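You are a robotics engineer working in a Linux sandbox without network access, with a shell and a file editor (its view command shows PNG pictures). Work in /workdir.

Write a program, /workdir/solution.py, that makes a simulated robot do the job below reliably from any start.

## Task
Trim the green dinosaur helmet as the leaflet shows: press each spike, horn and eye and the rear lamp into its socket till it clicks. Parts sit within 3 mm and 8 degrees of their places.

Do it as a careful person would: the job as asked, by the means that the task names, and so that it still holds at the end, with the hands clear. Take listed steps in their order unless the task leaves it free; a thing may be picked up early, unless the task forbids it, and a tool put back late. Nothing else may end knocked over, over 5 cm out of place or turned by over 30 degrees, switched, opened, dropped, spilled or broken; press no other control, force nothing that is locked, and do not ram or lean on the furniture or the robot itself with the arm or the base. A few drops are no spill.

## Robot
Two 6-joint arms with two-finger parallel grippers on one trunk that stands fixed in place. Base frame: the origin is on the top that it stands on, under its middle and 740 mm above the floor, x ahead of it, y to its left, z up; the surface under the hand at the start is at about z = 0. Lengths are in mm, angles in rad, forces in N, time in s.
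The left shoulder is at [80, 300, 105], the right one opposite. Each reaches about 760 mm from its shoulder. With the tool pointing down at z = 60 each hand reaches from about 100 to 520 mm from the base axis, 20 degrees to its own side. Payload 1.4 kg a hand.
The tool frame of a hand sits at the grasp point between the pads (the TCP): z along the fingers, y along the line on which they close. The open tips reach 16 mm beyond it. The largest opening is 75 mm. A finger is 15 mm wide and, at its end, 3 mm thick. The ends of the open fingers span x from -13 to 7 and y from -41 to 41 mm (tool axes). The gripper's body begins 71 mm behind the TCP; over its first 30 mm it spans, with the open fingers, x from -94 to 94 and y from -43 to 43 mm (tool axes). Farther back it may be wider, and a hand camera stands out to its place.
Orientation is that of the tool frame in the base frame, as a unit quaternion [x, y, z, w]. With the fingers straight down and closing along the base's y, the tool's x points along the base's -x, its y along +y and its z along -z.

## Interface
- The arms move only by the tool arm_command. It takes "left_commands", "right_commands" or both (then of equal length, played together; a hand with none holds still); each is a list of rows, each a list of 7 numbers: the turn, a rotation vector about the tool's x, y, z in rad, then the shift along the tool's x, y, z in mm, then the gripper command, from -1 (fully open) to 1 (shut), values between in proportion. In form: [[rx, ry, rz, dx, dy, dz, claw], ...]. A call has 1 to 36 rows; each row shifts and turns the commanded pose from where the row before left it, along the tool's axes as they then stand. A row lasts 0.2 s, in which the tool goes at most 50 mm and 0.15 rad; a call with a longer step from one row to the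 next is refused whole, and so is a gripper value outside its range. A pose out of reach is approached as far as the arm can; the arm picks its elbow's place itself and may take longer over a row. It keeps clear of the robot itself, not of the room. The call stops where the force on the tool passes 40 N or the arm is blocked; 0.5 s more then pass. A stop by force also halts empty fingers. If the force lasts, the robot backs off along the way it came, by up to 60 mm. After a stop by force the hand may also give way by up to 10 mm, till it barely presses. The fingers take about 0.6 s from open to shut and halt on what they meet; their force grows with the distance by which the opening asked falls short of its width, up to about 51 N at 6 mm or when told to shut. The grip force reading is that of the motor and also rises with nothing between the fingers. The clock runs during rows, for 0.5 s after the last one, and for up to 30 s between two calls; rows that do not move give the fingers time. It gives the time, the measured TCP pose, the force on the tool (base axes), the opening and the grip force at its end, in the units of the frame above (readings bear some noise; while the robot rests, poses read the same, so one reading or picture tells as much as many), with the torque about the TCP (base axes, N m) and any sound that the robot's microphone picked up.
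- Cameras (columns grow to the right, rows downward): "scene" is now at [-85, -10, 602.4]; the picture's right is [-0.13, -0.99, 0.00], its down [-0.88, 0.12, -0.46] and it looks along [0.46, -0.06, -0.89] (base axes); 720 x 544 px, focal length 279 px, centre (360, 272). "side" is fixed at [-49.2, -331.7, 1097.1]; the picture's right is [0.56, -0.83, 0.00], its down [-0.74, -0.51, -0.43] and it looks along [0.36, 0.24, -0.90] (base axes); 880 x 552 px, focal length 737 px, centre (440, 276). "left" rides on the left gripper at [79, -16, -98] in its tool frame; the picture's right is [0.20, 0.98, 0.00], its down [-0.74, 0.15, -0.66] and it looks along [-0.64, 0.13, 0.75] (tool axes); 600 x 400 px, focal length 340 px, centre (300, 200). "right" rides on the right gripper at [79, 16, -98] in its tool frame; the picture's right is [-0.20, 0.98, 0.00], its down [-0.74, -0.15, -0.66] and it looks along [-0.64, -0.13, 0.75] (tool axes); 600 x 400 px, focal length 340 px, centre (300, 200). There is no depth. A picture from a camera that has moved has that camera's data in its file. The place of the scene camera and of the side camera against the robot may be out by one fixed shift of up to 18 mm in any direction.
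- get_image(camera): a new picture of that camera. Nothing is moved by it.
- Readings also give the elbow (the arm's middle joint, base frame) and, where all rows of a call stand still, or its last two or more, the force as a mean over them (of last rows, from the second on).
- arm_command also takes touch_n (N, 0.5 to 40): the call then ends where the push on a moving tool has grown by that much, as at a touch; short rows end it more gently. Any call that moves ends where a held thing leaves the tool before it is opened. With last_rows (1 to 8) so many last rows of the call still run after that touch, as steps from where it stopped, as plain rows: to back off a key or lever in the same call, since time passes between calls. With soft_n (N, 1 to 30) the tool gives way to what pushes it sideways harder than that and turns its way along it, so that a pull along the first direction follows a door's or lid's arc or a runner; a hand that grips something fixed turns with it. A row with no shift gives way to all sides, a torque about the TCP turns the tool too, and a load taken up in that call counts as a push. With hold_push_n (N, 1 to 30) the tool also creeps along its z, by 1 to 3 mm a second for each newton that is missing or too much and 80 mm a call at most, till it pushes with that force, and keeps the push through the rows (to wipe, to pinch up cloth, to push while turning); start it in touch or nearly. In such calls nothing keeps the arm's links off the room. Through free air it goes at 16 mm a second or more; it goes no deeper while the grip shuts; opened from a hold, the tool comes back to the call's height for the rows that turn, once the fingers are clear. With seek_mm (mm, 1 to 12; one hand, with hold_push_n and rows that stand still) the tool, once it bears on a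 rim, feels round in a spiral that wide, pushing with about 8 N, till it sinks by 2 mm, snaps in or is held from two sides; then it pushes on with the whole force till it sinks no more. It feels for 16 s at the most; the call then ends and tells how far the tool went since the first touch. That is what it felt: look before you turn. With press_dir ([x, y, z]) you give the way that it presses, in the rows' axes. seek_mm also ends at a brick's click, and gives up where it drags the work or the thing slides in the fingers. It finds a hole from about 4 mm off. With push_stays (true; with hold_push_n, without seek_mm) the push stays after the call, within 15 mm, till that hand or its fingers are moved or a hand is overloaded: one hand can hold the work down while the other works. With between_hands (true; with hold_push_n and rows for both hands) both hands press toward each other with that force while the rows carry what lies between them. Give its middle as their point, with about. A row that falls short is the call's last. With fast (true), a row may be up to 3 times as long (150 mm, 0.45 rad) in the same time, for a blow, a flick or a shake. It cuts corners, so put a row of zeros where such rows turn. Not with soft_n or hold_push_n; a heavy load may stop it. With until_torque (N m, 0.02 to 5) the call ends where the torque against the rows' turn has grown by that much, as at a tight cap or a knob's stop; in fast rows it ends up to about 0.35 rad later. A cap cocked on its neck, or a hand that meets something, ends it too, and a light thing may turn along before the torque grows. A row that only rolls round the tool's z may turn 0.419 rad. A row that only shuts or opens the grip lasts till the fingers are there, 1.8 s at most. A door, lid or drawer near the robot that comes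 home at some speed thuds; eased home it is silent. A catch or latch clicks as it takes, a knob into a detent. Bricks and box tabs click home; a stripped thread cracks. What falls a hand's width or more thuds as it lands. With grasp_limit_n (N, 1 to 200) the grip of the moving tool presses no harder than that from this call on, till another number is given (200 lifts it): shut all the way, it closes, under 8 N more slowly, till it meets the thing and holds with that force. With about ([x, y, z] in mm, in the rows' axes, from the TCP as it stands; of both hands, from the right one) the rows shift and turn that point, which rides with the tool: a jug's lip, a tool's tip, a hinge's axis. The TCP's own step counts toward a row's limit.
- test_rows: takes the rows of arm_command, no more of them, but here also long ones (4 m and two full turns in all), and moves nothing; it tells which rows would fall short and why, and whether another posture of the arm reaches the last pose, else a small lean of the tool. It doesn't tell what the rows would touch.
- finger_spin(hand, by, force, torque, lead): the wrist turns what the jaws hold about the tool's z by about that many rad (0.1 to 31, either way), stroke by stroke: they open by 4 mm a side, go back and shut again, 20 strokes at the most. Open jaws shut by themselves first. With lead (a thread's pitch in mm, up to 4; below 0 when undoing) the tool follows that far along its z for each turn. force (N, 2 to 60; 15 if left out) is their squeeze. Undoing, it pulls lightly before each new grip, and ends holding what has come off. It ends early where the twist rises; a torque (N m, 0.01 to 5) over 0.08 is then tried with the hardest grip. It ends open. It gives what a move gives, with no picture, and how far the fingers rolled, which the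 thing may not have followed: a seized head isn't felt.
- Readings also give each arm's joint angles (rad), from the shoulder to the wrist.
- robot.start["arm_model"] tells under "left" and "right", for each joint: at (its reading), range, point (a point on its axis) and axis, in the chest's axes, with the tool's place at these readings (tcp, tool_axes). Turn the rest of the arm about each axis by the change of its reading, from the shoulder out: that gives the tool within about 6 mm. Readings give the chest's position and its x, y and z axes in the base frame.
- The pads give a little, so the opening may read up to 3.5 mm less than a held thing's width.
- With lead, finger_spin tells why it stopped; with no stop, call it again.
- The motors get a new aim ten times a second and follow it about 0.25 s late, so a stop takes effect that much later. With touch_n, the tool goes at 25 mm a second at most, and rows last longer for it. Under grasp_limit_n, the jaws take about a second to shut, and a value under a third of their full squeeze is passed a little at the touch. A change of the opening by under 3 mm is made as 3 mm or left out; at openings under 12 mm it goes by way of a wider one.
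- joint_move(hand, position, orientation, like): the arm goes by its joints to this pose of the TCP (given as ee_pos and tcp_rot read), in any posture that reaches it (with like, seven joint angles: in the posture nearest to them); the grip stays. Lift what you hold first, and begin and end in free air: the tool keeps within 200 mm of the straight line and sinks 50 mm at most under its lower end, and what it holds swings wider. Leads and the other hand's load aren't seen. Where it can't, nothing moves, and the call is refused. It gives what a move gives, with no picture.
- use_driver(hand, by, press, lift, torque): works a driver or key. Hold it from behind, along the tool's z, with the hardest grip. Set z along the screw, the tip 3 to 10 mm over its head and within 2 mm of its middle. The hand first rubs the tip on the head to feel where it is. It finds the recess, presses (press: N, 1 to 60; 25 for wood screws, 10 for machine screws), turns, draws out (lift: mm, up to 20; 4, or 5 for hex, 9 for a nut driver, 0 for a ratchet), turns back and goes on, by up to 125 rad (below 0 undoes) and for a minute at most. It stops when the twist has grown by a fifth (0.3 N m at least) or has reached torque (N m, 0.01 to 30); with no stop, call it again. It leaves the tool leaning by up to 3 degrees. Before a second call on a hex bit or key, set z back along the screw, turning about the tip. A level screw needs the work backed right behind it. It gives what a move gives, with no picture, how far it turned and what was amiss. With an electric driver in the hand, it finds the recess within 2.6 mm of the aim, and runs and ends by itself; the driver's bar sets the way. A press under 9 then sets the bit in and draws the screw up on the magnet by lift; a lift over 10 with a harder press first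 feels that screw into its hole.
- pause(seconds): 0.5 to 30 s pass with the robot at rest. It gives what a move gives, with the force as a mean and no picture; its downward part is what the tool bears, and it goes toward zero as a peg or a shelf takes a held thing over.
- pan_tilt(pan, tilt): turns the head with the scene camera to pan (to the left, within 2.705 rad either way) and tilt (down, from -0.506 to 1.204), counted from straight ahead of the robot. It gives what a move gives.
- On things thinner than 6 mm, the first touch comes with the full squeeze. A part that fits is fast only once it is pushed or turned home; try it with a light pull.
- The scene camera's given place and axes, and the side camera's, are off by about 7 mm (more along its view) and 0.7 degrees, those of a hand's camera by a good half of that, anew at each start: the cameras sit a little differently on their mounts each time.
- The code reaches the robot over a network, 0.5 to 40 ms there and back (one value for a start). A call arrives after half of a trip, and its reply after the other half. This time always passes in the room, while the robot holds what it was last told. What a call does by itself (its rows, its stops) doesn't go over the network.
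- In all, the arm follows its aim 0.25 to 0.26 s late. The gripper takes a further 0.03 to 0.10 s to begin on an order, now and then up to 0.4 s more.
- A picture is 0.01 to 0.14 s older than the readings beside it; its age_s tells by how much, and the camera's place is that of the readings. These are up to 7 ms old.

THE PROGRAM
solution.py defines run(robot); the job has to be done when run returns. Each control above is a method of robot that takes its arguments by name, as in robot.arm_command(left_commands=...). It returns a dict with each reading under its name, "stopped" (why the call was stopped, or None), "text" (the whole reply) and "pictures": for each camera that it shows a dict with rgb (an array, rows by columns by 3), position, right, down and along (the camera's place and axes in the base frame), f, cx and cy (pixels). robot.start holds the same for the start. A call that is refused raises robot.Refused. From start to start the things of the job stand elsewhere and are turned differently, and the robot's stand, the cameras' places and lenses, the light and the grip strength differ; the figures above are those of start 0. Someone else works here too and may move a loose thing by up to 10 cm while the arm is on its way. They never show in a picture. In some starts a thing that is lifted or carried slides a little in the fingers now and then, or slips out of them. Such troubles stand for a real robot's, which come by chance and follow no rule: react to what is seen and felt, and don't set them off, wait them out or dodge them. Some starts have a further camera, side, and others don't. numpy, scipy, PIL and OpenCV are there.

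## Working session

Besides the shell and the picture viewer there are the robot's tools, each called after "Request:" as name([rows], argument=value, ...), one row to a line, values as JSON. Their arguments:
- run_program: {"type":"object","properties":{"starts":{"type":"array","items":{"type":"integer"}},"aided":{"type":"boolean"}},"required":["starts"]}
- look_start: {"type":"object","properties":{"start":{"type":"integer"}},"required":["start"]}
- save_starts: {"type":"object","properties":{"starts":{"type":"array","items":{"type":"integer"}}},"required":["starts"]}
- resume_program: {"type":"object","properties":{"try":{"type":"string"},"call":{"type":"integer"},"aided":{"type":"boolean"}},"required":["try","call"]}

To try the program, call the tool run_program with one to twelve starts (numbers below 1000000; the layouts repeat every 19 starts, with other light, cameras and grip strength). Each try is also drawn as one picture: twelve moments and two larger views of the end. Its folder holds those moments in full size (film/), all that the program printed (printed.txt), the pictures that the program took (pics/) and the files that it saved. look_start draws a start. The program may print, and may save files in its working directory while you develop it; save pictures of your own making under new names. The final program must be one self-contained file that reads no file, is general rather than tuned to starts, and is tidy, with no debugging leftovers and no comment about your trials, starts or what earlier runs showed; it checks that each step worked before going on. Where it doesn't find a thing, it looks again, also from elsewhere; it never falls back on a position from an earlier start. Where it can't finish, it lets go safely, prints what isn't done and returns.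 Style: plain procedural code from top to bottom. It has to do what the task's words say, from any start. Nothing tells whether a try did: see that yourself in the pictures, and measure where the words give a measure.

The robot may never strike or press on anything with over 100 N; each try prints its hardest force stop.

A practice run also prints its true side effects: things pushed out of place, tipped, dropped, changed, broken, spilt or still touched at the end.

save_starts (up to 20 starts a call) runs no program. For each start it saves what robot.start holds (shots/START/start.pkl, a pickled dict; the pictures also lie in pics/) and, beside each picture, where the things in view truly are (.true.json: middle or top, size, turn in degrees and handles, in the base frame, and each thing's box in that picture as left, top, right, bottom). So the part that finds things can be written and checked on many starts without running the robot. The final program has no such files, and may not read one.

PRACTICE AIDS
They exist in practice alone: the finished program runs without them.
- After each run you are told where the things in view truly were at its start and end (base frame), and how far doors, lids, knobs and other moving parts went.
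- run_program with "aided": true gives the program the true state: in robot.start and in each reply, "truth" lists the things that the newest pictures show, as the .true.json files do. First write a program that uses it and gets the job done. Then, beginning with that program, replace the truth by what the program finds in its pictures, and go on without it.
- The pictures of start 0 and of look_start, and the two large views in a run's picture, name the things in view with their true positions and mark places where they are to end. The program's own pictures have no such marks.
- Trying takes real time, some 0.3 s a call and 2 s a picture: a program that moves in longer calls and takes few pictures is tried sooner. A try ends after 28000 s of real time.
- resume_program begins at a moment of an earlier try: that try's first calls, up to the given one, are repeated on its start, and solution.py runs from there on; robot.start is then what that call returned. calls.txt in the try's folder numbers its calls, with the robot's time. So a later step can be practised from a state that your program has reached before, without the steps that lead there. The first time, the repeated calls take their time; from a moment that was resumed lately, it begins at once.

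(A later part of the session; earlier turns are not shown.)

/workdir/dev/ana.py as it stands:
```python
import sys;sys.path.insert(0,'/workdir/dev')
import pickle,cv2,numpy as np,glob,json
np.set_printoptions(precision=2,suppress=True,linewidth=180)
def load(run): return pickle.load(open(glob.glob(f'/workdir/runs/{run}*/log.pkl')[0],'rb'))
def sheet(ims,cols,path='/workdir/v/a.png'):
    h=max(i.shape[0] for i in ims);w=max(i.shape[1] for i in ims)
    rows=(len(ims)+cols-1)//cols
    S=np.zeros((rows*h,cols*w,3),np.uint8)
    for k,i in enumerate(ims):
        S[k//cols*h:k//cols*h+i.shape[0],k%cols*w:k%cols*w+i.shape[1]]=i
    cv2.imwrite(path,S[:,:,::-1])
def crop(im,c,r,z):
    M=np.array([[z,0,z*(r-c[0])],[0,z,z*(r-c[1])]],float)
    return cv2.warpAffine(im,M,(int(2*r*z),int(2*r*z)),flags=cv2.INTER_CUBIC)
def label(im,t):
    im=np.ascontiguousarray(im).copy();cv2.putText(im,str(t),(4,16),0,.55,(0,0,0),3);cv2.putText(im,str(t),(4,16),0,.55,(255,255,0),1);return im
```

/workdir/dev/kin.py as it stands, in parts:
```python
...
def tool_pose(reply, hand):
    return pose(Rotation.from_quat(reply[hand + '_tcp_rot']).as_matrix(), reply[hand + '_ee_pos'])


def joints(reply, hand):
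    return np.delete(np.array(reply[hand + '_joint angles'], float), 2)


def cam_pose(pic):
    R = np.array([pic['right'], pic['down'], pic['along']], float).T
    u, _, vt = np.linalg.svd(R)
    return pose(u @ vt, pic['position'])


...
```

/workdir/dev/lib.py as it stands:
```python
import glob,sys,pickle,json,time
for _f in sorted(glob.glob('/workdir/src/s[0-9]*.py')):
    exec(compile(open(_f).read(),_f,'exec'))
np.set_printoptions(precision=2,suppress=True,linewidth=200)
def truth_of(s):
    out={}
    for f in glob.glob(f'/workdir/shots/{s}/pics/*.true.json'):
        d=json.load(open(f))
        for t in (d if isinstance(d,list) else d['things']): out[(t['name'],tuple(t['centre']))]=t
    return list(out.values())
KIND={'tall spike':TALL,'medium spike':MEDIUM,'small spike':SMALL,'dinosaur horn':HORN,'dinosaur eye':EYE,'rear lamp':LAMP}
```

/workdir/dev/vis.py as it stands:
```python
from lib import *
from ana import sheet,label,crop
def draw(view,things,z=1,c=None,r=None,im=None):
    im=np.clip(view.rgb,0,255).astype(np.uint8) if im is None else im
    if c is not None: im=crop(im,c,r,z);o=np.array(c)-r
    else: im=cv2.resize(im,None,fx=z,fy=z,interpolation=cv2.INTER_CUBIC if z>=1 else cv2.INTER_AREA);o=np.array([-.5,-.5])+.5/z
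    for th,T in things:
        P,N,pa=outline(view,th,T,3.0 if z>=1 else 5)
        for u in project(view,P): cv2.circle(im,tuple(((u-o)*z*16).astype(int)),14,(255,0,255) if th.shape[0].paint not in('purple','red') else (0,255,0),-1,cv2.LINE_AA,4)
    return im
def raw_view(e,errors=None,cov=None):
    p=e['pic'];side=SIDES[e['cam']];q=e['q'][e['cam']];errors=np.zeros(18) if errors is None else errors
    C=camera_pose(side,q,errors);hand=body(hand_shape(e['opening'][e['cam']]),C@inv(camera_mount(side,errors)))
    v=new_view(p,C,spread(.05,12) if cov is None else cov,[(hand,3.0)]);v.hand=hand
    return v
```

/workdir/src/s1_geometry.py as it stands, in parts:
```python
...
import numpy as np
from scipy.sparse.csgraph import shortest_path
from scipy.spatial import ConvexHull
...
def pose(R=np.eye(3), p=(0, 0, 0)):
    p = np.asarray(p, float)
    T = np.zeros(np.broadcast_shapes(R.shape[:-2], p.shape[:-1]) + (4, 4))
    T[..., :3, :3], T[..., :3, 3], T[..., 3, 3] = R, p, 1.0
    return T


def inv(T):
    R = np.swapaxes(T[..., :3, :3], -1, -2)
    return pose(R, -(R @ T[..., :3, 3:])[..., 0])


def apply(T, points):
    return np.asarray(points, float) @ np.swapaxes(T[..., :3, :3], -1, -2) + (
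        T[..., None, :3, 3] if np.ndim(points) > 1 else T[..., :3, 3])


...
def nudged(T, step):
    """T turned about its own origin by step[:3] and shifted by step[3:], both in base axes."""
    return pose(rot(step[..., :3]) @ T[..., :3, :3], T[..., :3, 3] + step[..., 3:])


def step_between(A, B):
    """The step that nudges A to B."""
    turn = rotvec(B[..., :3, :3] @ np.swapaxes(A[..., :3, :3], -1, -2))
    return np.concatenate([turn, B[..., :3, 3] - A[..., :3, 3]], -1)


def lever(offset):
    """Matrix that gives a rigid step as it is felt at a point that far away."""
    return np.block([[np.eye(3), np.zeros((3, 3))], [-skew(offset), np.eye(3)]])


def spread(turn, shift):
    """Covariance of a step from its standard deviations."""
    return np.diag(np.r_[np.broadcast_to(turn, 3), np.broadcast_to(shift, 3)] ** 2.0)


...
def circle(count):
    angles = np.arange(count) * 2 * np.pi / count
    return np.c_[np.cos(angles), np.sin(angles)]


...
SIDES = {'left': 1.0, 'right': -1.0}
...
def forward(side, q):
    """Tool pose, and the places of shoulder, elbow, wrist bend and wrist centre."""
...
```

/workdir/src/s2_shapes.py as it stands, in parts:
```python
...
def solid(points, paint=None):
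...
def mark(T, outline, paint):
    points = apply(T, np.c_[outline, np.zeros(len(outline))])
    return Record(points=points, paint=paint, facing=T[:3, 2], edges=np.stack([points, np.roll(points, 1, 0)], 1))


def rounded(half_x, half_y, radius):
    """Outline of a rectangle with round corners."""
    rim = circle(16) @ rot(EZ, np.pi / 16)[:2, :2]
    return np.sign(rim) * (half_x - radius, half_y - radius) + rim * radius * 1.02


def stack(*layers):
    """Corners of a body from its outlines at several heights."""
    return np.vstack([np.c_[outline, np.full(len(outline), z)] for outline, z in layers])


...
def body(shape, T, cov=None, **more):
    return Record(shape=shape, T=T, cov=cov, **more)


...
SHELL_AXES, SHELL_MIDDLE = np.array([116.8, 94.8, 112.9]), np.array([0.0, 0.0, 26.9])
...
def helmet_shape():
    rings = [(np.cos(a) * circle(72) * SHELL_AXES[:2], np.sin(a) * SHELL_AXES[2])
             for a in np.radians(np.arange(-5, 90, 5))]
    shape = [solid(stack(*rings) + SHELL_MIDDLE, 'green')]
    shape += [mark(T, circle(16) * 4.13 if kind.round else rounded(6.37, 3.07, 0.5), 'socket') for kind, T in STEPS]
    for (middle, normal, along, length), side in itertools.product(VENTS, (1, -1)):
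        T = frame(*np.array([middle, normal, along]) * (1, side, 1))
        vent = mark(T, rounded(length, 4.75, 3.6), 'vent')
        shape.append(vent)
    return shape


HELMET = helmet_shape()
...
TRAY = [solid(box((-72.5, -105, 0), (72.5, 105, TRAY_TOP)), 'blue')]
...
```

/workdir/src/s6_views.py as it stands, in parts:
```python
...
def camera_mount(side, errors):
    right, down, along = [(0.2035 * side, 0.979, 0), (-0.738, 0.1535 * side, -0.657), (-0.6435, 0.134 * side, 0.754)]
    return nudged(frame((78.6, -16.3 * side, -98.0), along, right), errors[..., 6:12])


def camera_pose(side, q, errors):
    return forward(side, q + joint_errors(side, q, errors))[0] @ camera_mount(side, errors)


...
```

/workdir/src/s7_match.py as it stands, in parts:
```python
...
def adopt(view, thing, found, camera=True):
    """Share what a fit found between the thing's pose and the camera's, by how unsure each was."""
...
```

View /workdir/v/a.png

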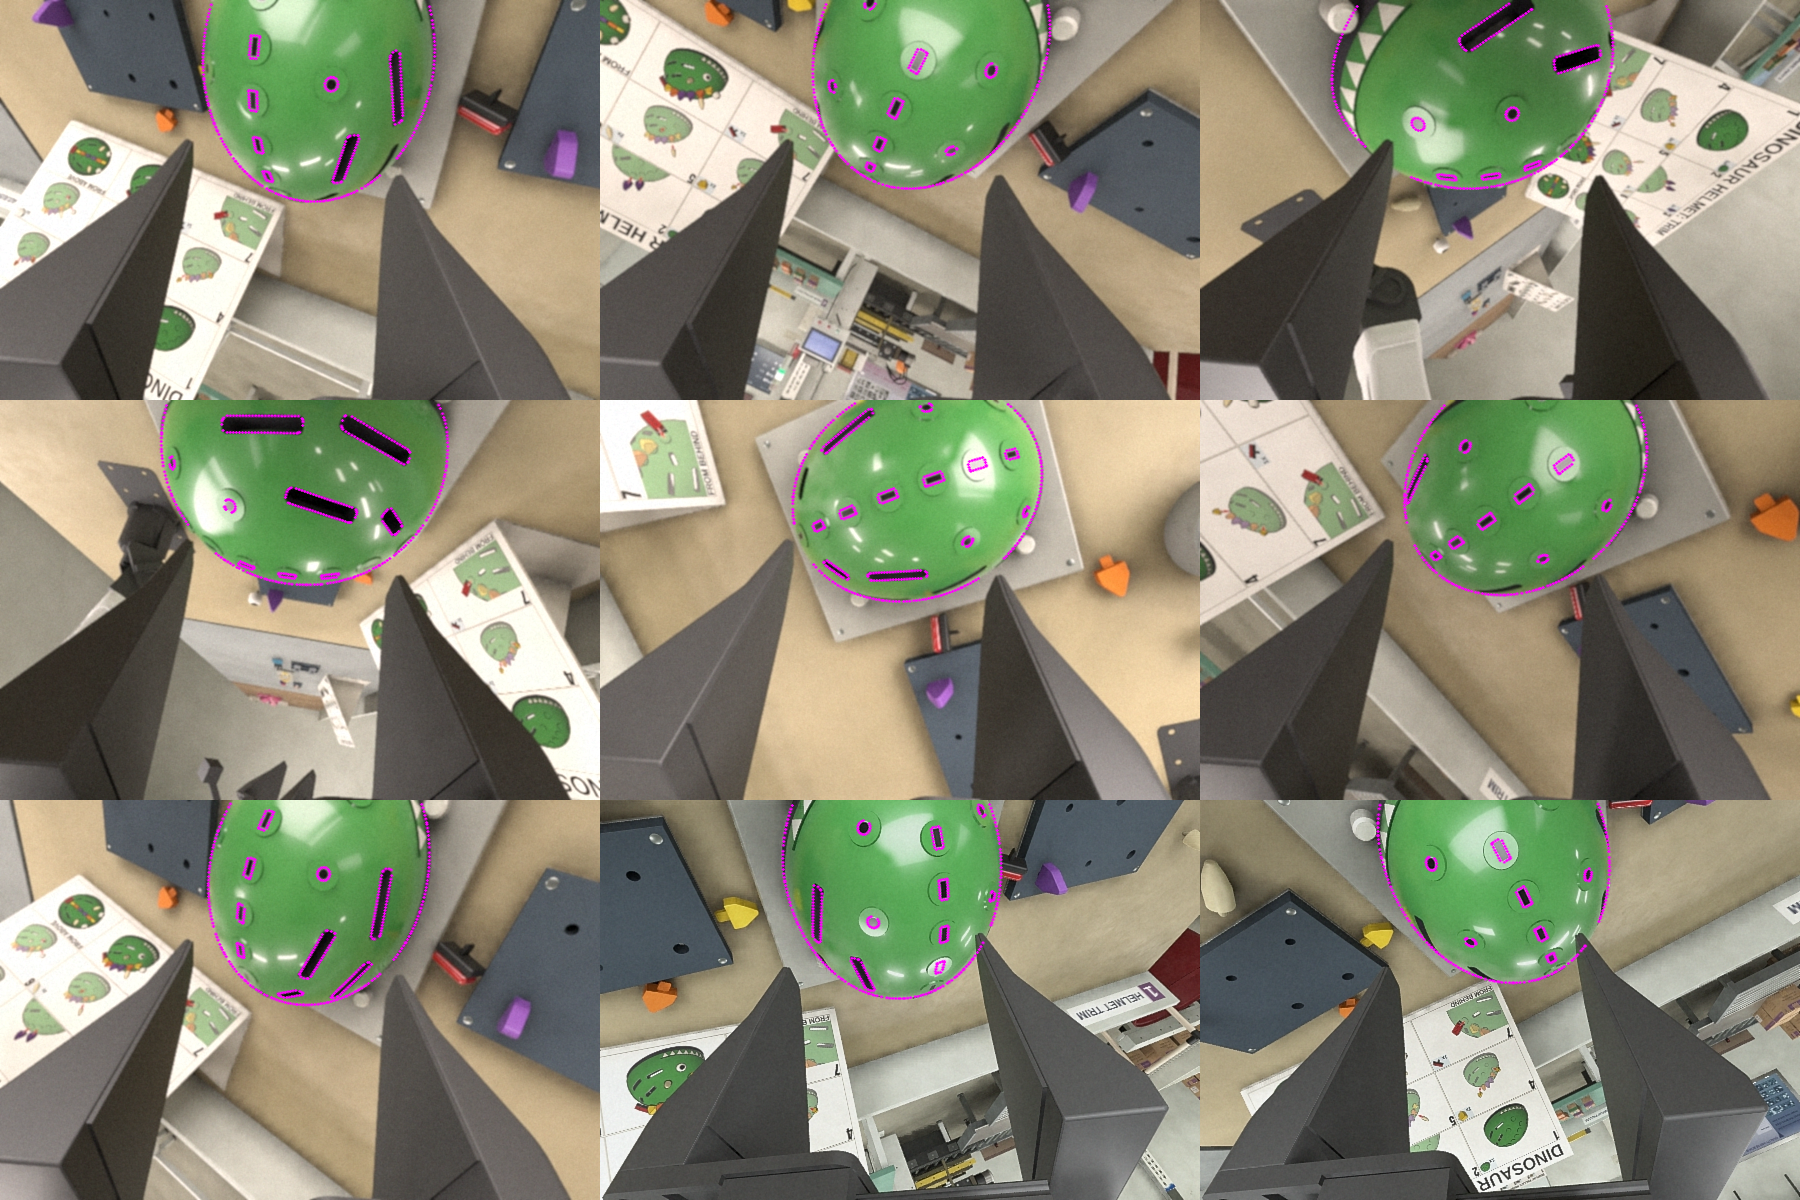

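```bash
cd /workdir/src; python - <<'EOF'
def sub(f,a,b):
    s=open(f).read(); assert a in s,(f,a); open(f,'w').write(s.replace(a,b))
sub('s2_shapes.py','''             for a in np.radians(np.arange(-5, 90, 5))]
    shape = [solid(stack(*rings) + SHELL_MIDDLE, 'green')]''','''             for a in np.radians(np.arange(5, 90, 5))]
    rim = circle(36) * (SHELL_AXES[:2] + 1.5)
    shape = [solid(stack(*rings) + SHELL_MIDDLE, 'green'), solid(stack((rim, 14), (rim, 40)))]''')
sub('s2_shapes.py','''        vent = mark(T, rounded(length, 4.75, 3.6), 'vent')
        shape.append(vent)''','''        shape.append(mark(T, rounded(length, 4.75, 3.6), 'vent'))''')
EOF
cat > s8_calibrate.py <<'EOF'


# ---------------------------------------------------------------- calibration
# Every sight of the helmet or a tray ties an arm's readings to where its camera truly was.

ERRORS_USUAL = np.r_[np.zeros(12), 0, 0.0, 0.0, 0.0, 0.0, 0.0]
ERRORS_SPREAD = np.r_[[0.04] * 6, [0.008] * 3, [2.5] * 3, 1e-6, 0.003, 0.003, 0.01, 0.02, 0.02]
JOINT_PLAY = 0.002


def camera_slopes(arm, q):
    """Camera poses at these readings, and how they move with the arm's errors."""
    nudge = np.r_[[np.zeros(18)], np.diag(ERRORS_SPREAD * 1e-3)]
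    poses = camera_pose(arm.side, q[..., None, :] + np.zeros((19, 1)), arm.errors + nudge)
    slopes = step_between(poses[..., :1, :, :], poses[..., 1:, :, :]) / (ERRORS_SPREAD[:, None] * 1e-3)
    return poses[..., 0, :, :], np.swapaxes(slopes, -1, -2)


def play_spread(slopes):
    """What no calibration foretells about a camera's pose."""
    return JOINT_PLAY ** 2 * slopes[..., :6] @ np.swapaxes(slopes[..., :6], -1, -2) + spread(0.001, 0.4)


def calibrate(cell, rounds=2):
    """Fit both arms' errors and the poses of the helmet and the trays to all sights so far."""
    things = [cell.helmet] + cell.trays
    for _ in range(rounds):
        told = block_diag(*[np.diag(ERRORS_SPREAD ** -2)] * 2, *[np.linalg.inv(thing.first_cov) for thing in things])
        pull = told @ np.concatenate([ERRORS_USUAL - arm.errors for arm in cell.arms]
                                     + [step_between(thing.T, thing.first_T) for thing in things])
        for a, arm in enumerate(cell.arms):
            poses, slopes = camera_slopes(arm, np.array([sight.q for sight in arm.sights]).reshape(-1, 6))
            for sight, C, slope in zip(arm.sights, poses, slopes):
                t = [thing is sight.thing for thing in things].index(True)
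                reach = lever(sight.thing.T[:3, 3] - C[:3, 3])
                miss = step_between(C @ sight.seen, sight.thing.T)
                weight = np.linalg.solve(np.eye(6) + sight.told @ reach @ play_spread(slope) @ reach.T, sight.told)
                moves = np.zeros((6, len(told)))
                moves[:, 18 * a:18 * a + 18], moves[:, 36 + 6 * t:42 + 6 * t] = reach @ slope, -np.eye(6)
                sight.misfit, sight.miss = miss @ weight @ miss, miss
                if sight.fitted:
                    weight = weight / (1 + sight.misfit / 20)
                sight.fitted = True
                told += moves.T @ weight @ moves
                pull += moves.T @ weight @ miss
        step = np.linalg.solve(told, pull)
        for a, arm in enumerate(cell.arms):
            block = slice(18 * a, 18 * a + 18)
            arm.errors, arm.errors_cov = arm.errors + step[block], np.linalg.inv(told[block, block])
        for t, thing in enumerate(things):
            block = slice(36 + 6 * t, 42 + 6 * t)
            thing.T, thing.cov = nudged(thing.T, step[block]), np.linalg.inv(told[block, block])
EOF
sed -i 's/^from scipy.sparse.csgraph/from scipy.linalg import block_diag\nfrom scipy.sparse.csgraph/' s1_geometry.py
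cd ../dev; cat > c1.py <<'EOF'
from vis import *
rng=np.random.default_rng(0)
def fixture(shape,T,cov): return body(shape,T,cov,first_T=T,first_cov=cov)
def cal_run(run,s,tags=('cal','survey'),trays=True,verbose=True):
    L=pickle.load(open(f'../runs/{run}_start{s}/log.pkl','rb'))
    H=pose(p=(*[t for t in truth_of(s%19) if 'helmet' in t['name']][0]['centre'][:2],0))
    cell=Record(arms=[Record(name=n,side=sd,errors=ERRORS_USUAL.copy(),errors_cov=np.diag(ERRORS_SPREAD**2),sights=[]) for n,sd in SIDES.items()])
    cv=spread([.002,.002,.03],[12,12,.5])
    cell.helmet=fixture(HELMET,H,cv);cell.trays=[fixture(TRAY,H@pose(p=(0,y,0)),cv) for y in (270,-270)];V=[]
    for e in L:
        if e['tag'] not in tags: continue
        arm=cell.arms[e['cam']=='right'];q=e['q'][e['cam']];C,sl=camera_slopes(arm,q)
        v=raw_view(e,arm.errors,sl@arm.errors_cov@sl.T+play_spread(sl));v.blockers+=[(cell.helmet,0)];v.e=e;V.append(v);v.found={}
        for k,th in enumerate([cell.helmet]+cell.trays*trays):
            f=fit(v,th,rng,1000)
            if f.score>.4 and f.count>(150 if k==0 else 60):
                arm.sights.append(Record(q=q,thing=th,seen=inv(v.C)@f.T,told=f.told,fitted=False,k=k,score=f.score,count=f.count));v.found[k]=arm.sights[-1]
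                adopt(v,th,f)
        calibrate(cell)
    calibrate(cell,4)
    if verbose:
      print(s,'helmet',step_between(H,cell.helmet.T)*[57,57,57,1,1,1],[apply(inv(cell.helmet.T),t.T[:3,3]) for t in cell.trays])
      for a in cell.arms:
        print(' ',a.name,'off',np.degrees(a.errors[:6]),'mount',np.degrees(a.errors[6:9]),a.errors[9:12],'sag',np.degrees(a.errors[13:]))
        print('    misfit',[f'{x.k}:{x.misfit:.0f}' for x in a.sights])
    return cell,V
if __name__=='__main__':
  for s in (3,8,16):
    cell,V=cal_run('009',s,trays=False)
    for a in cell.arms: print(np.array([x.miss*[57,57,57,1,1,1] for x in a.sights]).std(0))
EOF
OMP_NUM_THREADS=1 python c1.py
```

```text
3 helmet [ -0.06   0.12  -1.5  -17.01  -4.3    0.17] [array([  9.76, 274.65,   0.15]), array([  24.02, -265.16,   -0.41])]
  left off [ 1.21 -1.02  1.68  0.9  -0.03  1.68] mount [ 0.13 -0.05  0.01] [ 2.48 -1.43  2.67] sag [0.04 0.   0.04 0.89 0.06]
    misfit ['0:2', '0:3', '0:1', '0:1', '0:1', '0:2', '0:1']
  right off [-1.49 -0.95  2.26  2.9  -0.04  2.51] mount [0.12 0.11 0.37] [ 2.49 -3.47 -3.13] sag [ 0.02  0.07  0.14 -0.8  -0.03]
    misfit ['0:6', '0:1', '0:0', '0:5', '0:3', '0:2', '0:1', '0:6']
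[0.05 0.05 0.11 0.77 0.4  0.38]
[0.14 0.11 0.17 0.85 1.13 0.31]
8 helmet [ 0.05  0.18 -1.42 -5.44 -1.41 -0.03] [array([ -1.31, 271.47,  -0.2 ]), array([  12.11, -268.37,    0.29])]
  left off [ 1.86  1.29  0.79 -1.79  1.29 -0.55] mount [-0.11 -0.16 -0.08] [-5.23  2.07 10.81] sag [-0.13  0.06  0.23  0.05 -0.12]
    misfit ['0:3', '0:3', '0:2', '0:4', '0:4', '0:4', '0:7']
  right off [-0.91  0.68  0.21  2.48 -0.17 -0.17] mount [-0.07  0.14 -0.43] [-4.32  5.34  5.7 ] sag [-0.1   0.01  0.06  0.07 -0.22]
    misfit ['0:5', '0:2', '0:5', '0:3', '0:1', '0:1', '0:1']
[0.22 0.16 0.08 0.84 1.21 1.54]
[0.12 0.19 0.12 1.04 1.04 0.93]
16 helmet [ -0.05   0.22  -1.46  -3.99 -10.54   0.3 ] [array([ -3.19, 280.55,  -0.05]), array([  10.63, -259.27,   -0.5 ])]
  left off [ 0.94  0.02  0.27 -1.65 -1.73  2.16] mount [-0.08 -0.31  0.  ] [-4.28 -0.66  9.71] sag [ 0.02  0.02  0.12  0.79 -0.12]
    misfit ['0:1', '0:4', '0:2', '0:3', '0:3', '0:5', '0:4']
  right off [-1.09 -0.95  1.03  0.06  0.79 -2.37] mount [-0.08  0.16 -0.11] [-5.18 -0.45  8.25] sag [ 0.06  0.07  0.74 -0.06  0.06]
    misfit ['0:4', '0:1', '0:1', '0:7', '0:4', '0:3', '0:1', '0:6']
[0.11 0.14 0.19 0.99 1.26 1.18]
[0.1  0.13 0.22 1.03 0.42 0.77]
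```

```bash
cd /workdir/dev; cat > c2.py <<'EOF'
from vis import *
import kin
for s in range(0,19,2):
    d=pickle.load(open(f'../shots/{s}/start.pkl','rb'));o=[]
    for h,sd in SIDES.items():
        M=inv(kin.tool_pose(d,h))@kin.cam_pose(d['pictures'][h])
        o+=[step_between(camera_mount(sd,np.zeros(18)),M)*[57,57,57,1,1,1],step_between(forward(sd,kin.joints(d,h))[0],kin.tool_pose(d,h))[3:]]
    print(s,*o)
for s in (3,8,16):
    L=pickle.load(open(f'../runs/009_start{s}/log.pkl','rb'))
    for h,sd in SIDES.items():
        X=np.array([step_between(camera_mount(sd,np.zeros(18)),inv(forward(sd,e['q'][h])[0])@kin.cam_pose(e['pic']))*[57,57,57,1,1,1] for e in L if e.get('cam')==h]);print(s,h,X.mean(0),X.std(0),abs(X-X.mean(0)).max(0))
EOF
python c2.py
```

```text
0 [ 0.02  0.01 -0.06 -0.39  0.86 -0.14] [-0.15  0.24 -0.03] [-0.01  0.03 -0.15 -0.43  0.42 -0.04] [-0.06  0.15  0.17]
2 [-0.04  0.06  0.1   0.22  1.37 -0.52] [-0.49 -0.02 -0.18] [-0.07  0.05 -0.09  0.74  1.08  0.14] [ 0.04 -0.19 -0.11]
4 [ 0.06  0.1   0.12  0.62  0.77 -0.16] [-0.37  0.22 -0.22] [ 0.03  0.08 -0.06  1.14  0.88  0.09] [ 0.14 -0.09 -0.01]
6 [ 0.12 -0.04  0.06  1.08 -0.09 -0.15] [-0.42 -0.07 -0.02] [ 0.   -0.   -0.09  0.81 -0.86 -0.07] [-0.2  -0.05 -0.01]
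8 [ 0.05 -0.1   0.05 -0.26 -0.18 -0.02] [ 0.11 -0.26  0.17] [ 0.05 -0.05 -0.06 -0.9  -0.36  0.26] [-0.06  0.39 -0.21]
10 [ 0.08  0.1   0.09  0.81  0.86 -0.36] [-0.28  0.19  0.12] [-0.07 -0.   -0.05  0.88  0.52 -0.14] [0.11 0.32 0.01]
12 [ 0.04  0.11 -0.    0.41 -0.63 -0.07] [0.65 0.14 0.34] [-0.12  0.01 -0.11  0.25 -0.99  0.17] [ 0.09 -0.11 -0.37]
14 [-0.04  0.02  0.07 -1.06  0.01  0.01] [0.01 0.15 0.24] [-0.06  0.02 -0.01 -0.88  0.53 -0.15] [-0.09  0.28 -0.17]
16 [ 0.01  0.04  0.1  -0.29 -0.74 -0.03] [ 0.21 -0.27  0.05] [-0.08  0.01 -0.03 -0.44 -0.97  0.17] [0.15 0.25 0.09]
18 [ 0.16  0.16  0.11 -0.58  0.85 -0.38] [ 0.07 -0.21  0.1 ] [ 0.09  0.12  0.05 -0.35  0.88 -0.27] [-0.16  0.17 -0.18]
3 left [ 0.    0.08  0.03  0.34  0.21 -0.07] [0.06 0.07 0.06 0.68 0.71 0.38] [0.13 0.17 0.12 1.8  1.16 0.54]
3 right [-0.09  0.02 -0.05 -0.16  0.49 -0.34] [0.07 0.09 0.04 0.63 0.59 0.35] [0.17 0.15 0.08 0.96 1.19 0.73]
8 left [ 0.05  0.05  0.08  0.16 -0.21  0.17] [0.06 0.07 0.05 0.56 0.49 0.33] [0.11 0.12 0.11 0.85 0.9  0.72]
8 right [-0.05  0.07 -0.09  0.2   0.18  0.37] [0.05 0.08 0.05 0.63 0.45 0.21] [0.11 0.17 0.1  1.19 0.7  0.41]
16 left [-0.03  0.    0.07  0.36 -0.01  0.48] [0.07 0.06 0.06 0.7  0.66 0.33] [0.16 0.14 0.12 1.24 1.18 0.55]
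16 right [-0.    0.03  0.01  0.04  0.61  0.04] [0.06 0.03 0.05 0.46 0.7  0.42] [0.1  0.08 0.09 1.27 1.7  0.88]
```

```bash
cd /workdir; ls; wc -l src/* dev/*; cat src/s1_geometry.py src/s2_shapes.py
```

```text
__pycache__
dev
pics
runs
shots
solution.py
src
start0
v
   161 src/s1_geometry.py
   155 src/s2_shapes.py
   100 src/s3_room.py
   207 src/s4_motion.py
   148 src/s5_plan.py
    55 src/s6_views.py
   169 src/s7_match.py
    52 src/s8_calibrate.py
    16 dev/ana.py
    33 dev/ba1.py
    12 dev/ba2.pkl
    38 dev/ba2.py
    10 dev/ba3.pkl
   106 dev/ba3.py
     3 dev/build.sh
    30 dev/c1.py
    12 dev/c2.py
    17 dev/col.py
    60 dev/e10.py
    32 dev/exp1.py
    63 dev/exp2.py
    40 dev/exp3.py
    32 dev/exp4.py
    37 dev/exp5.py
    41 dev/exp6.py
     9 dev/f1.py
    33 dev/fing.py
    38 dev/geo1.py
   103 dev/kin.py
    11 dev/lib.py
    15 dev/m1.py
    43 dev/plan1.py
    16 dev/plan2.py
    21 dev/plan3.py
    56 dev/unw.py
    15 dev/vis.py
    54 dev/xmove.py
    28 dev/xutil.py
  2071 total
"""Trim the dinosaur helmet: find every part, bring it into a grip that suits its socket and press it home.

Lengths are in mm and angles in rad. A pose is a 4 x 4 matrix; most helpers also take stacks of them.
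"""
import itertools
from types import SimpleNamespace as Record

import cv2
import numpy as np
from scipy.linalg import block_diag
from scipy.sparse.csgraph import shortest_path
from scipy.spatial import ConvexHull
from scipy.spatial.transform import Rotation


class Setback(Exception):
    """A step did not work; the caller looks again and tries anew."""


# ---------------------------------------------------------------- poses

EX, EY, EZ = np.eye(3)
DOWN = np.diag([-1.0, 1.0, -1.0])


def norm(v):
    return np.linalg.norm(v, axis=-1)


def unit(v):
    v = np.asarray(v, float)
    return v / np.maximum(norm(v), 1e-12)[..., None]


def skew(v):
    return np.cross(np.eye(3), np.asarray(v, float)[..., None, :])


def rot(axis, angle=1.0):
    """Rotation matrix for the rotation vector axis * angle."""
    v = np.asarray(axis, float) * np.asarray(angle, float)[..., None]
    half_turns, K = norm(v)[..., None, None] / np.pi, skew(v)
    return np.eye(3) + np.sinc(half_turns) * K + 0.5 * np.sinc(half_turns / 2) ** 2 * (K @ K)


def rotvec(R):
    return Rotation.from_matrix(R.reshape(-1, 3, 3)).as_rotvec().reshape(R.shape[:-1])


def pose(R=np.eye(3), p=(0, 0, 0)):
    p = np.asarray(p, float)
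    T = np.zeros(np.broadcast_shapes(R.shape[:-2], p.shape[:-1]) + (4, 4))
    T[..., :3, :3], T[..., :3, 3], T[..., 3, 3] = R, p, 1.0
    return T


def inv(T):
    R = np.swapaxes(T[..., :3, :3], -1, -2)
    return pose(R, -(R @ T[..., :3, 3:])[..., 0])


def apply(T, points):
    return np.asarray(points, float) @ np.swapaxes(T[..., :3, :3], -1, -2) + (
        T[..., None, :3, 3] if np.ndim(points) > 1 else T[..., :3, 3])


def frame(origin, z, x=EX):
    """Pose with its z axis along z and its x axis as near to x as can be."""
    z = unit(z)
    y = unit(np.cross(z, x))
    return pose(np.stack(np.broadcast_arrays(np.cross(y, z), y, z), -1), origin)


def shifted(T, shift):
    return pose(T[..., :3, :3], T[..., :3, 3] + shift)


def nudged(T, step):
    """T turned about its own origin by step[:3] and shifted by step[3:], both in base axes."""
    return pose(rot(step[..., :3]) @ T[..., :3, :3], T[..., :3, 3] + step[..., 3:])


def step_between(A, B):
    """The step that nudges A to B."""
    turn = rotvec(B[..., :3, :3] @ np.swapaxes(A[..., :3, :3], -1, -2))
    return np.concatenate([turn, B[..., :3, 3] - A[..., :3, 3]], -1)


def lever(offset):
    """Matrix that gives a rigid step as it is felt at a point that far away."""
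    return np.block([[np.eye(3), np.zeros((3, 3))], [-skew(offset), np.eye(3)]])


def spread(turn, shift):
    """Covariance of a step from its standard deviations."""
    return np.diag(np.r_[np.broadcast_to(turn, 3), np.broadcast_to(shift, 3)] ** 2.0)


def grid(*axes):
    return np.array(list(itertools.product(*axes)), float)


def circle(count):
    angles = np.arange(count) * 2 * np.pi / count
    return np.c_[np.cos(angles), np.sin(angles)]


# ---------------------------------------------------------------- arm kinematics

SIDES = {'left': 1.0, 'right': -1.0}
JOINT_LOW = np.array([-2.583, -1.536, 0.035, -1.536, 0.035, -2.059])
JOINT_HIGH = np.array([3.019, 2.059, 3.054, 1.536, 3.107, 2.059])
UPPER_ARM, FOREARM, FOREARM_BEND = 264.0, np.hypot(245.0, 60.0), np.arctan2(60.0, 245.0)
SHOULDER_OFFSET, WRIST_LINK, WRIST_TO_TCP = 20.0, 74.0, np.array([44.0, 0.0, 166.3])


def arm_root(side):
    return np.array([60.0, 300.0 * side, 105.0])


def forward(side, q):
    """Tool pose, and the places of shoulder, elbow, wrist bend and wrist centre."""
    q = np.moveaxis(np.asarray(q, float), -1, 0)
    swing = rot(EZ, -side * q[0])

    def link(length, angle):
        return length * (np.sin(angle)[..., None] * swing[..., 0] + np.cos(angle)[..., None] * EZ)

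    pitch = q[1] + q[2] + q[3]
    shoulder = arm_root(side) + SHOULDER_OFFSET * swing[..., 0]
    elbow = shoulder + link(UPPER_ARM, q[1])
    bend = elbow + link(FOREARM, q[1] + q[2] - FOREARM_BEND)
    wrist = bend + link(WRIST_LINK, pitch)
    R = swing @ rot(EY, pitch - np.pi) @ rot(EX, side * (q[4] - np.pi / 2)) @ rot(EZ, side * q[5]) @ DOWN
    return pose(R, wrist + R @ WRIST_TO_TCP), np.stack([shoulder, elbow, bend, wrist], -2)


def inverse(side, T):
    """Joint angles with the elbow up for a tool pose; not a number where the arm is too short."""
    R = T[..., :3, :3]
    x, y, z = np.moveaxis(T[..., :3, 3] - R @ WRIST_TO_TCP - arm_root(side), -1, 0)
    swing = np.arctan2(y, x)
    ahead = np.cos(swing) * R[..., 0, 2] + np.sin(swing) * R[..., 1, 2]
    lean = np.arcsin(np.clip(np.cos(swing) * R[..., 1, 2] - np.sin(swing) * R[..., 0, 2], -1, 1))
    pitch = (np.arctan2(ahead, R[..., 2, 2]) + 0.3) % (2 * np.pi) - 0.3
    out = np.hypot(x, y) - SHOULDER_OFFSET - WRIST_LINK * np.sin(pitch)
    up = z - WRIST_LINK * np.cos(pitch)
    cosine = (out ** 2 + up ** 2 - UPPER_ARM ** 2 - FOREARM ** 2) / (2 * UPPER_ARM * FOREARM)
    elbow = np.arccos(np.where(abs(cosine) < 0.98, cosine, np.nan))
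    lift = np.arctan2(out, up) - np.arctan2(FOREARM * np.sin(elbow), UPPER_ARM + FOREARM * np.cos(elbow))
    across = np.stack([np.cos(swing) * np.cos(pitch), np.sin(swing) * np.cos(pitch), -np.sin(pitch)], -1)
    roll = np.arctan2((across * R[..., 1]).sum(-1), (across * R[..., 0]).sum(-1))
    elbow = elbow + FOREARM_BEND
    return np.stack([-side * swing, lift, elbow, pitch - lift - elbow, np.pi / 2 + side * lean, side * roll], -1)


def jacobian(side, q):
    """Step of the tool per rad of each joint."""
    q = np.asarray(q)[..., None, :]
    steps = step_between(forward(side, q)[0], forward(side, q + 1e-5 * np.eye(6))[0])
    return np.swapaxes(steps, -1, -2) / 1e-5


# ---------------------------------------------------------------- shapes
# A shape is a list of convex pieces. A flat piece (a mark) is only seen; a solid one also stands in the way.

AROUND = unit(np.delete(grid(*[(-1, 0, 1)] * 3), 13, 0))


def solid(points, paint=None):
    hull = ConvexHull(points)
    a, b, c = hull.points[hull.simplices].transpose(1, 0, 2)
    normals = hull.equations[np.argsort(-norm(np.cross(b - a, c - a))), :3]
    normals = np.r_[normals, AROUND]
    normals = normals[np.unique(np.round(normals * 3.4), axis=0, return_index=True)[1]]
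    face, corner = np.nonzero(hull.neighbors > np.arange(len(a))[:, None])
    ends = hull.simplices[face[:, None], (corner[:, None] + (1, 2)) % 3]
    points = hull.points[hull.vertices]
    return Record(points=points, paint=paint, facing=None, normals=normals, reach=(points @ normals.T).max(0),
                  edges=hull.points[ends], faces=hull.equations[np.c_[face, hull.neighbors[face, corner]]])


def mark(T, outline, paint):
    points = apply(T, np.c_[outline, np.zeros(len(outline))])
    return Record(points=points, paint=paint, facing=T[:3, 2], edges=np.stack([points, np.roll(points, 1, 0)], 1))


def rounded(half_x, half_y, radius):
    """Outline of a rectangle with round corners."""
    rim = circle(16) @ rot(EZ, np.pi / 16)[:2, :2]
    return np.sign(rim) * (half_x - radius, half_y - radius) + rim * radius * 1.02


def stack(*layers):
    """Corners of a body from its outlines at several heights."""
    return np.vstack([np.c_[outline, np.full(len(outline), z)] for outline, z in layers])


def turned(*profile):
    return stack(*[(circle(24) * radius, z) for radius, z in profile])


def box(low, high):
    return grid(*zip(low, high))


def solids(shape):
    return [piece for piece in shape if piece.facing is None]


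def corners(shape):
    return np.vstack([piece.points for piece in solids(shape)])


def body(shape, T, cov=None, **more):
    return Record(shape=shape, T=T, cov=cov, **more)


# A part's origin is the middle of its foot, its peg points along -z and x is to lie along the crest.
PEG = 11.0


def tab(paint):
    return solid(stack((rounded(5.0, 2.0, 0.01), 0), (rounded(5.0, 2.0, 0.01), 1 - PEG),
                       (rounded(4.2, 1.2, 0.01), -PEG)), paint)


def peg(paint):
    return solid(turned((3.0, 0), (3.0, 1 - PEG), (2.2, -PEG)), paint)


def spike_shape(height, paint):
    tip = circle(12)[:7] * 3.4 + (0, height - 3.4)
    outline = np.r_[[(13.3, 0), (-13.3, 0), (14.0, 0.36 * height), (-14.0, 0.36 * height)], tip]
    return [solid(stack((outline, -6.0), (outline, 6.0))[:, [0, 2, 1]], paint), tab(paint)]


def spike_kind(name, height, paint):
    shoulder = 0.36 * height
    face = grid(np.arange(-12, 13, 2), np.arange(1, height, 2))
    face = face[abs(face[:, 0]) < 3 + 11 * (height - face[:, 1]) / (height - shoulder)]
    edge = grid(np.arange(-5, 6, 2), shoulder + np.arange(-4, 3, 2))
    rests = [rot(EX, np.pi / 2), rot(EY, np.pi / 2 + np.arctan2(10.8, height - shoulder - 2)), rot(EY, np.pi / 2)]
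    return Record(name=name, paint=paint, height=height, shape=spike_shape(height, paint), round=False, rests=rests,
                  pinches=[(EY, 12.0, face), (EX, 28.0, edge)])


def horn_kind():
    shape = [solid(turned((9.0, 0), (9.5, 12), (7.6, 24), (3.6, 37.5), (2.0, 39)), 'cream'), peg('cream')]
    rests = [np.eye(3)] + [rot(EY, np.radians(tilt)) for tilt in (68, 90, 102)]
    return Record(name='horn', paint='cream', height=39.0, shape=shape, round=True, rests=rests,
                  pinches=[(EY, 19.0, grid((-1, 1), np.arange(3, 16, 2)))])


def eye_kind():
    shape = [solid(turned((12.6, 0), (13.5, 9), (13.0, 13), (10.5, 17.5), (6.5, 20)), 'white'), peg('white'),
             mark(pose(p=(0, 0, 19.8)), circle(24) * 7.0, 'black')]
    rests = [rot(EY, np.radians(tilt)) for tilt in (0, 47, 87, 99, 180)]
    return Record(name='eye', paint='white', height=20.0, shape=shape, round=True, rests=rests,
                  pinches=[(EY, 27.0, grid((-1, 1), np.arange(3, 14, 2)))])


def lamp_kind():
    shape = [solid(stack((rounded(11, 21, 3), 0), (rounded(11, 21, 3), 7)), 'black'),
             solid(stack((rounded(10.5, 20.5, 4), 7), (rounded(10.5, 20.5, 4), 15), (rounded(9, 19, 3), 17)), 'red'),
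             tab('black')]
    rests = [np.eye(3), rot(EX, np.radians(28)), rot(EY, np.pi / 2), rot(EX, np.pi / 2), rot(EX, np.pi)]
    return Record(name='lamp', paint='red', height=18.0, shape=shape, round=False, rests=rests,
                  pinches=[(EY, 42.0, grid(np.arange(-7, 8, 2), np.arange(1, 14, 2))),
                           (EX, 22.0, grid(np.arange(-9, 10, 2), np.arange(1, 14, 2)))])


TALL, MEDIUM = spike_kind('tall spike', 41.0, 'purple'), spike_kind('medium spike', 33.0, 'orange')
SMALL = spike_kind('small spike', 26.0, 'yellow')
HORN, EYE, LAMP = horn_kind(), eye_kind(), lamp_kind()
KINDS = [TALL, MEDIUM, SMALL, HORN, EYE, LAMP]

# The helmet's origin is on the table under its middle; its teeth are at -x. The steps are in the leaflet's order.
SHELL_AXES, SHELL_MIDDLE = np.array([116.8, 94.8, 112.9]), np.array([0.0, 0.0, 26.9])
CREST = [pose(rot(EY, tilt), (x, 0, z)) for x, z, tilt in [
    (-81.32, 109.86, -0.75), (-55.67, 127.61, -0.48), (-26.03, 138.2, -0.21), (5.54, 140.88, 0.04),
    (36.73, 135.44, 0.30), (65.26, 122.27, 0.57), (91.75, 99.3, 0.87)]]
STEPS = ([(TALL, CREST[2]), (TALL, CREST[3]), (MEDIUM, CREST[1]), (MEDIUM, CREST[4]),
          (SMALL, CREST[0]), (SMALL, CREST[5])]
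         + [(HORN, frame((-35.35, 46.75 * side, 120.87), (-0.35, 0.69 * side, 1))) for side in (1, -1)]
         + [(EYE, frame((-84.21, 41.53 * side, 90.33), (-1.26, 0.91 * side, 1))) for side in (1, -1)]
         + [(LAMP, CREST[6])])
VENTS = [((22.43, 54.72, 115.29), (0.180, 0.652, 0.737), (-0.966, 0.258, 0.007), 22.99),
         ((70.98, 35.75, 105.20), (0.590, 0.430, 0.683), (0.600, -0.799, -0.015), 12.17),
         ((-20.39, 79.11, 83.73), (-0.152, 0.882, 0.445), (-0.985, -0.171, 0.0), 24.82),
         ((48.98, 73.96, 76.66), (0.371, 0.839, 0.398), (-0.915, 0.403, 0.0), 24.96)]


def helmet_shape():
    rings = [(np.cos(a) * circle(72) * SHELL_AXES[:2], np.sin(a) * SHELL_AXES[2])
             for a in np.radians(np.arange(5, 90, 5))]
    rim = circle(36) * (SHELL_AXES[:2] + 1.5)
    shape = [solid(stack(*rings) + SHELL_MIDDLE, 'green'), solid(stack((rim, 14), (rim, 40)))]
    shape += [mark(T, circle(16) * 4.13 if kind.round else rounded(6.37, 3.07, 0.5), 'socket') for kind, T in STEPS]
    for (middle, normal, along, length), side in itertools.product(VENTS, (1, -1)):
        T = frame(*np.array([middle, normal, along]) * (1, side, 1))
        shape.append(mark(T, rounded(length, 4.75, 3.6), 'vent'))
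    return shape


HELMET = helmet_shape()
PLATE = [solid(box((-137.8, -118.1, 0), (137.8, 118.1, 14.5)), 'grey')]
TRAY_TOP = 18.0
TRAY = [solid(box((-72.5, -105, 0), (72.5, 105, TRAY_TOP)), 'blue')]
LEAFLET = [solid(grid((-210, 210), (0,), (0,))[:, [1, 0, 2]].repeat(3, 0)
                 + np.tile([(-97, 0, 0), (40, 0, 266), (97, 0, 0)], (2, 1)))]
POSTS = [solid(turned((10, 0), (10, 36)) + (x, y, 0)) for x, y in grid((-90, 90), (-75, 75))]
ROBOT_STAND = [solid(turned((55, 0), (55, 90))), solid(np.r_[turned((30, 0)), turned((30, 560)) - (90, 0, 0)]),
               solid(turned((80, 520), (80, 680)) - (90, 0, 0))]
ROBOT_STAND += [solid(points + (60, 300 * side, 0)) for side in (1, -1)
                for points in (box((-40, -102, 0), (40, 102, 6)), turned((48, 0), (58, 135)))]
```

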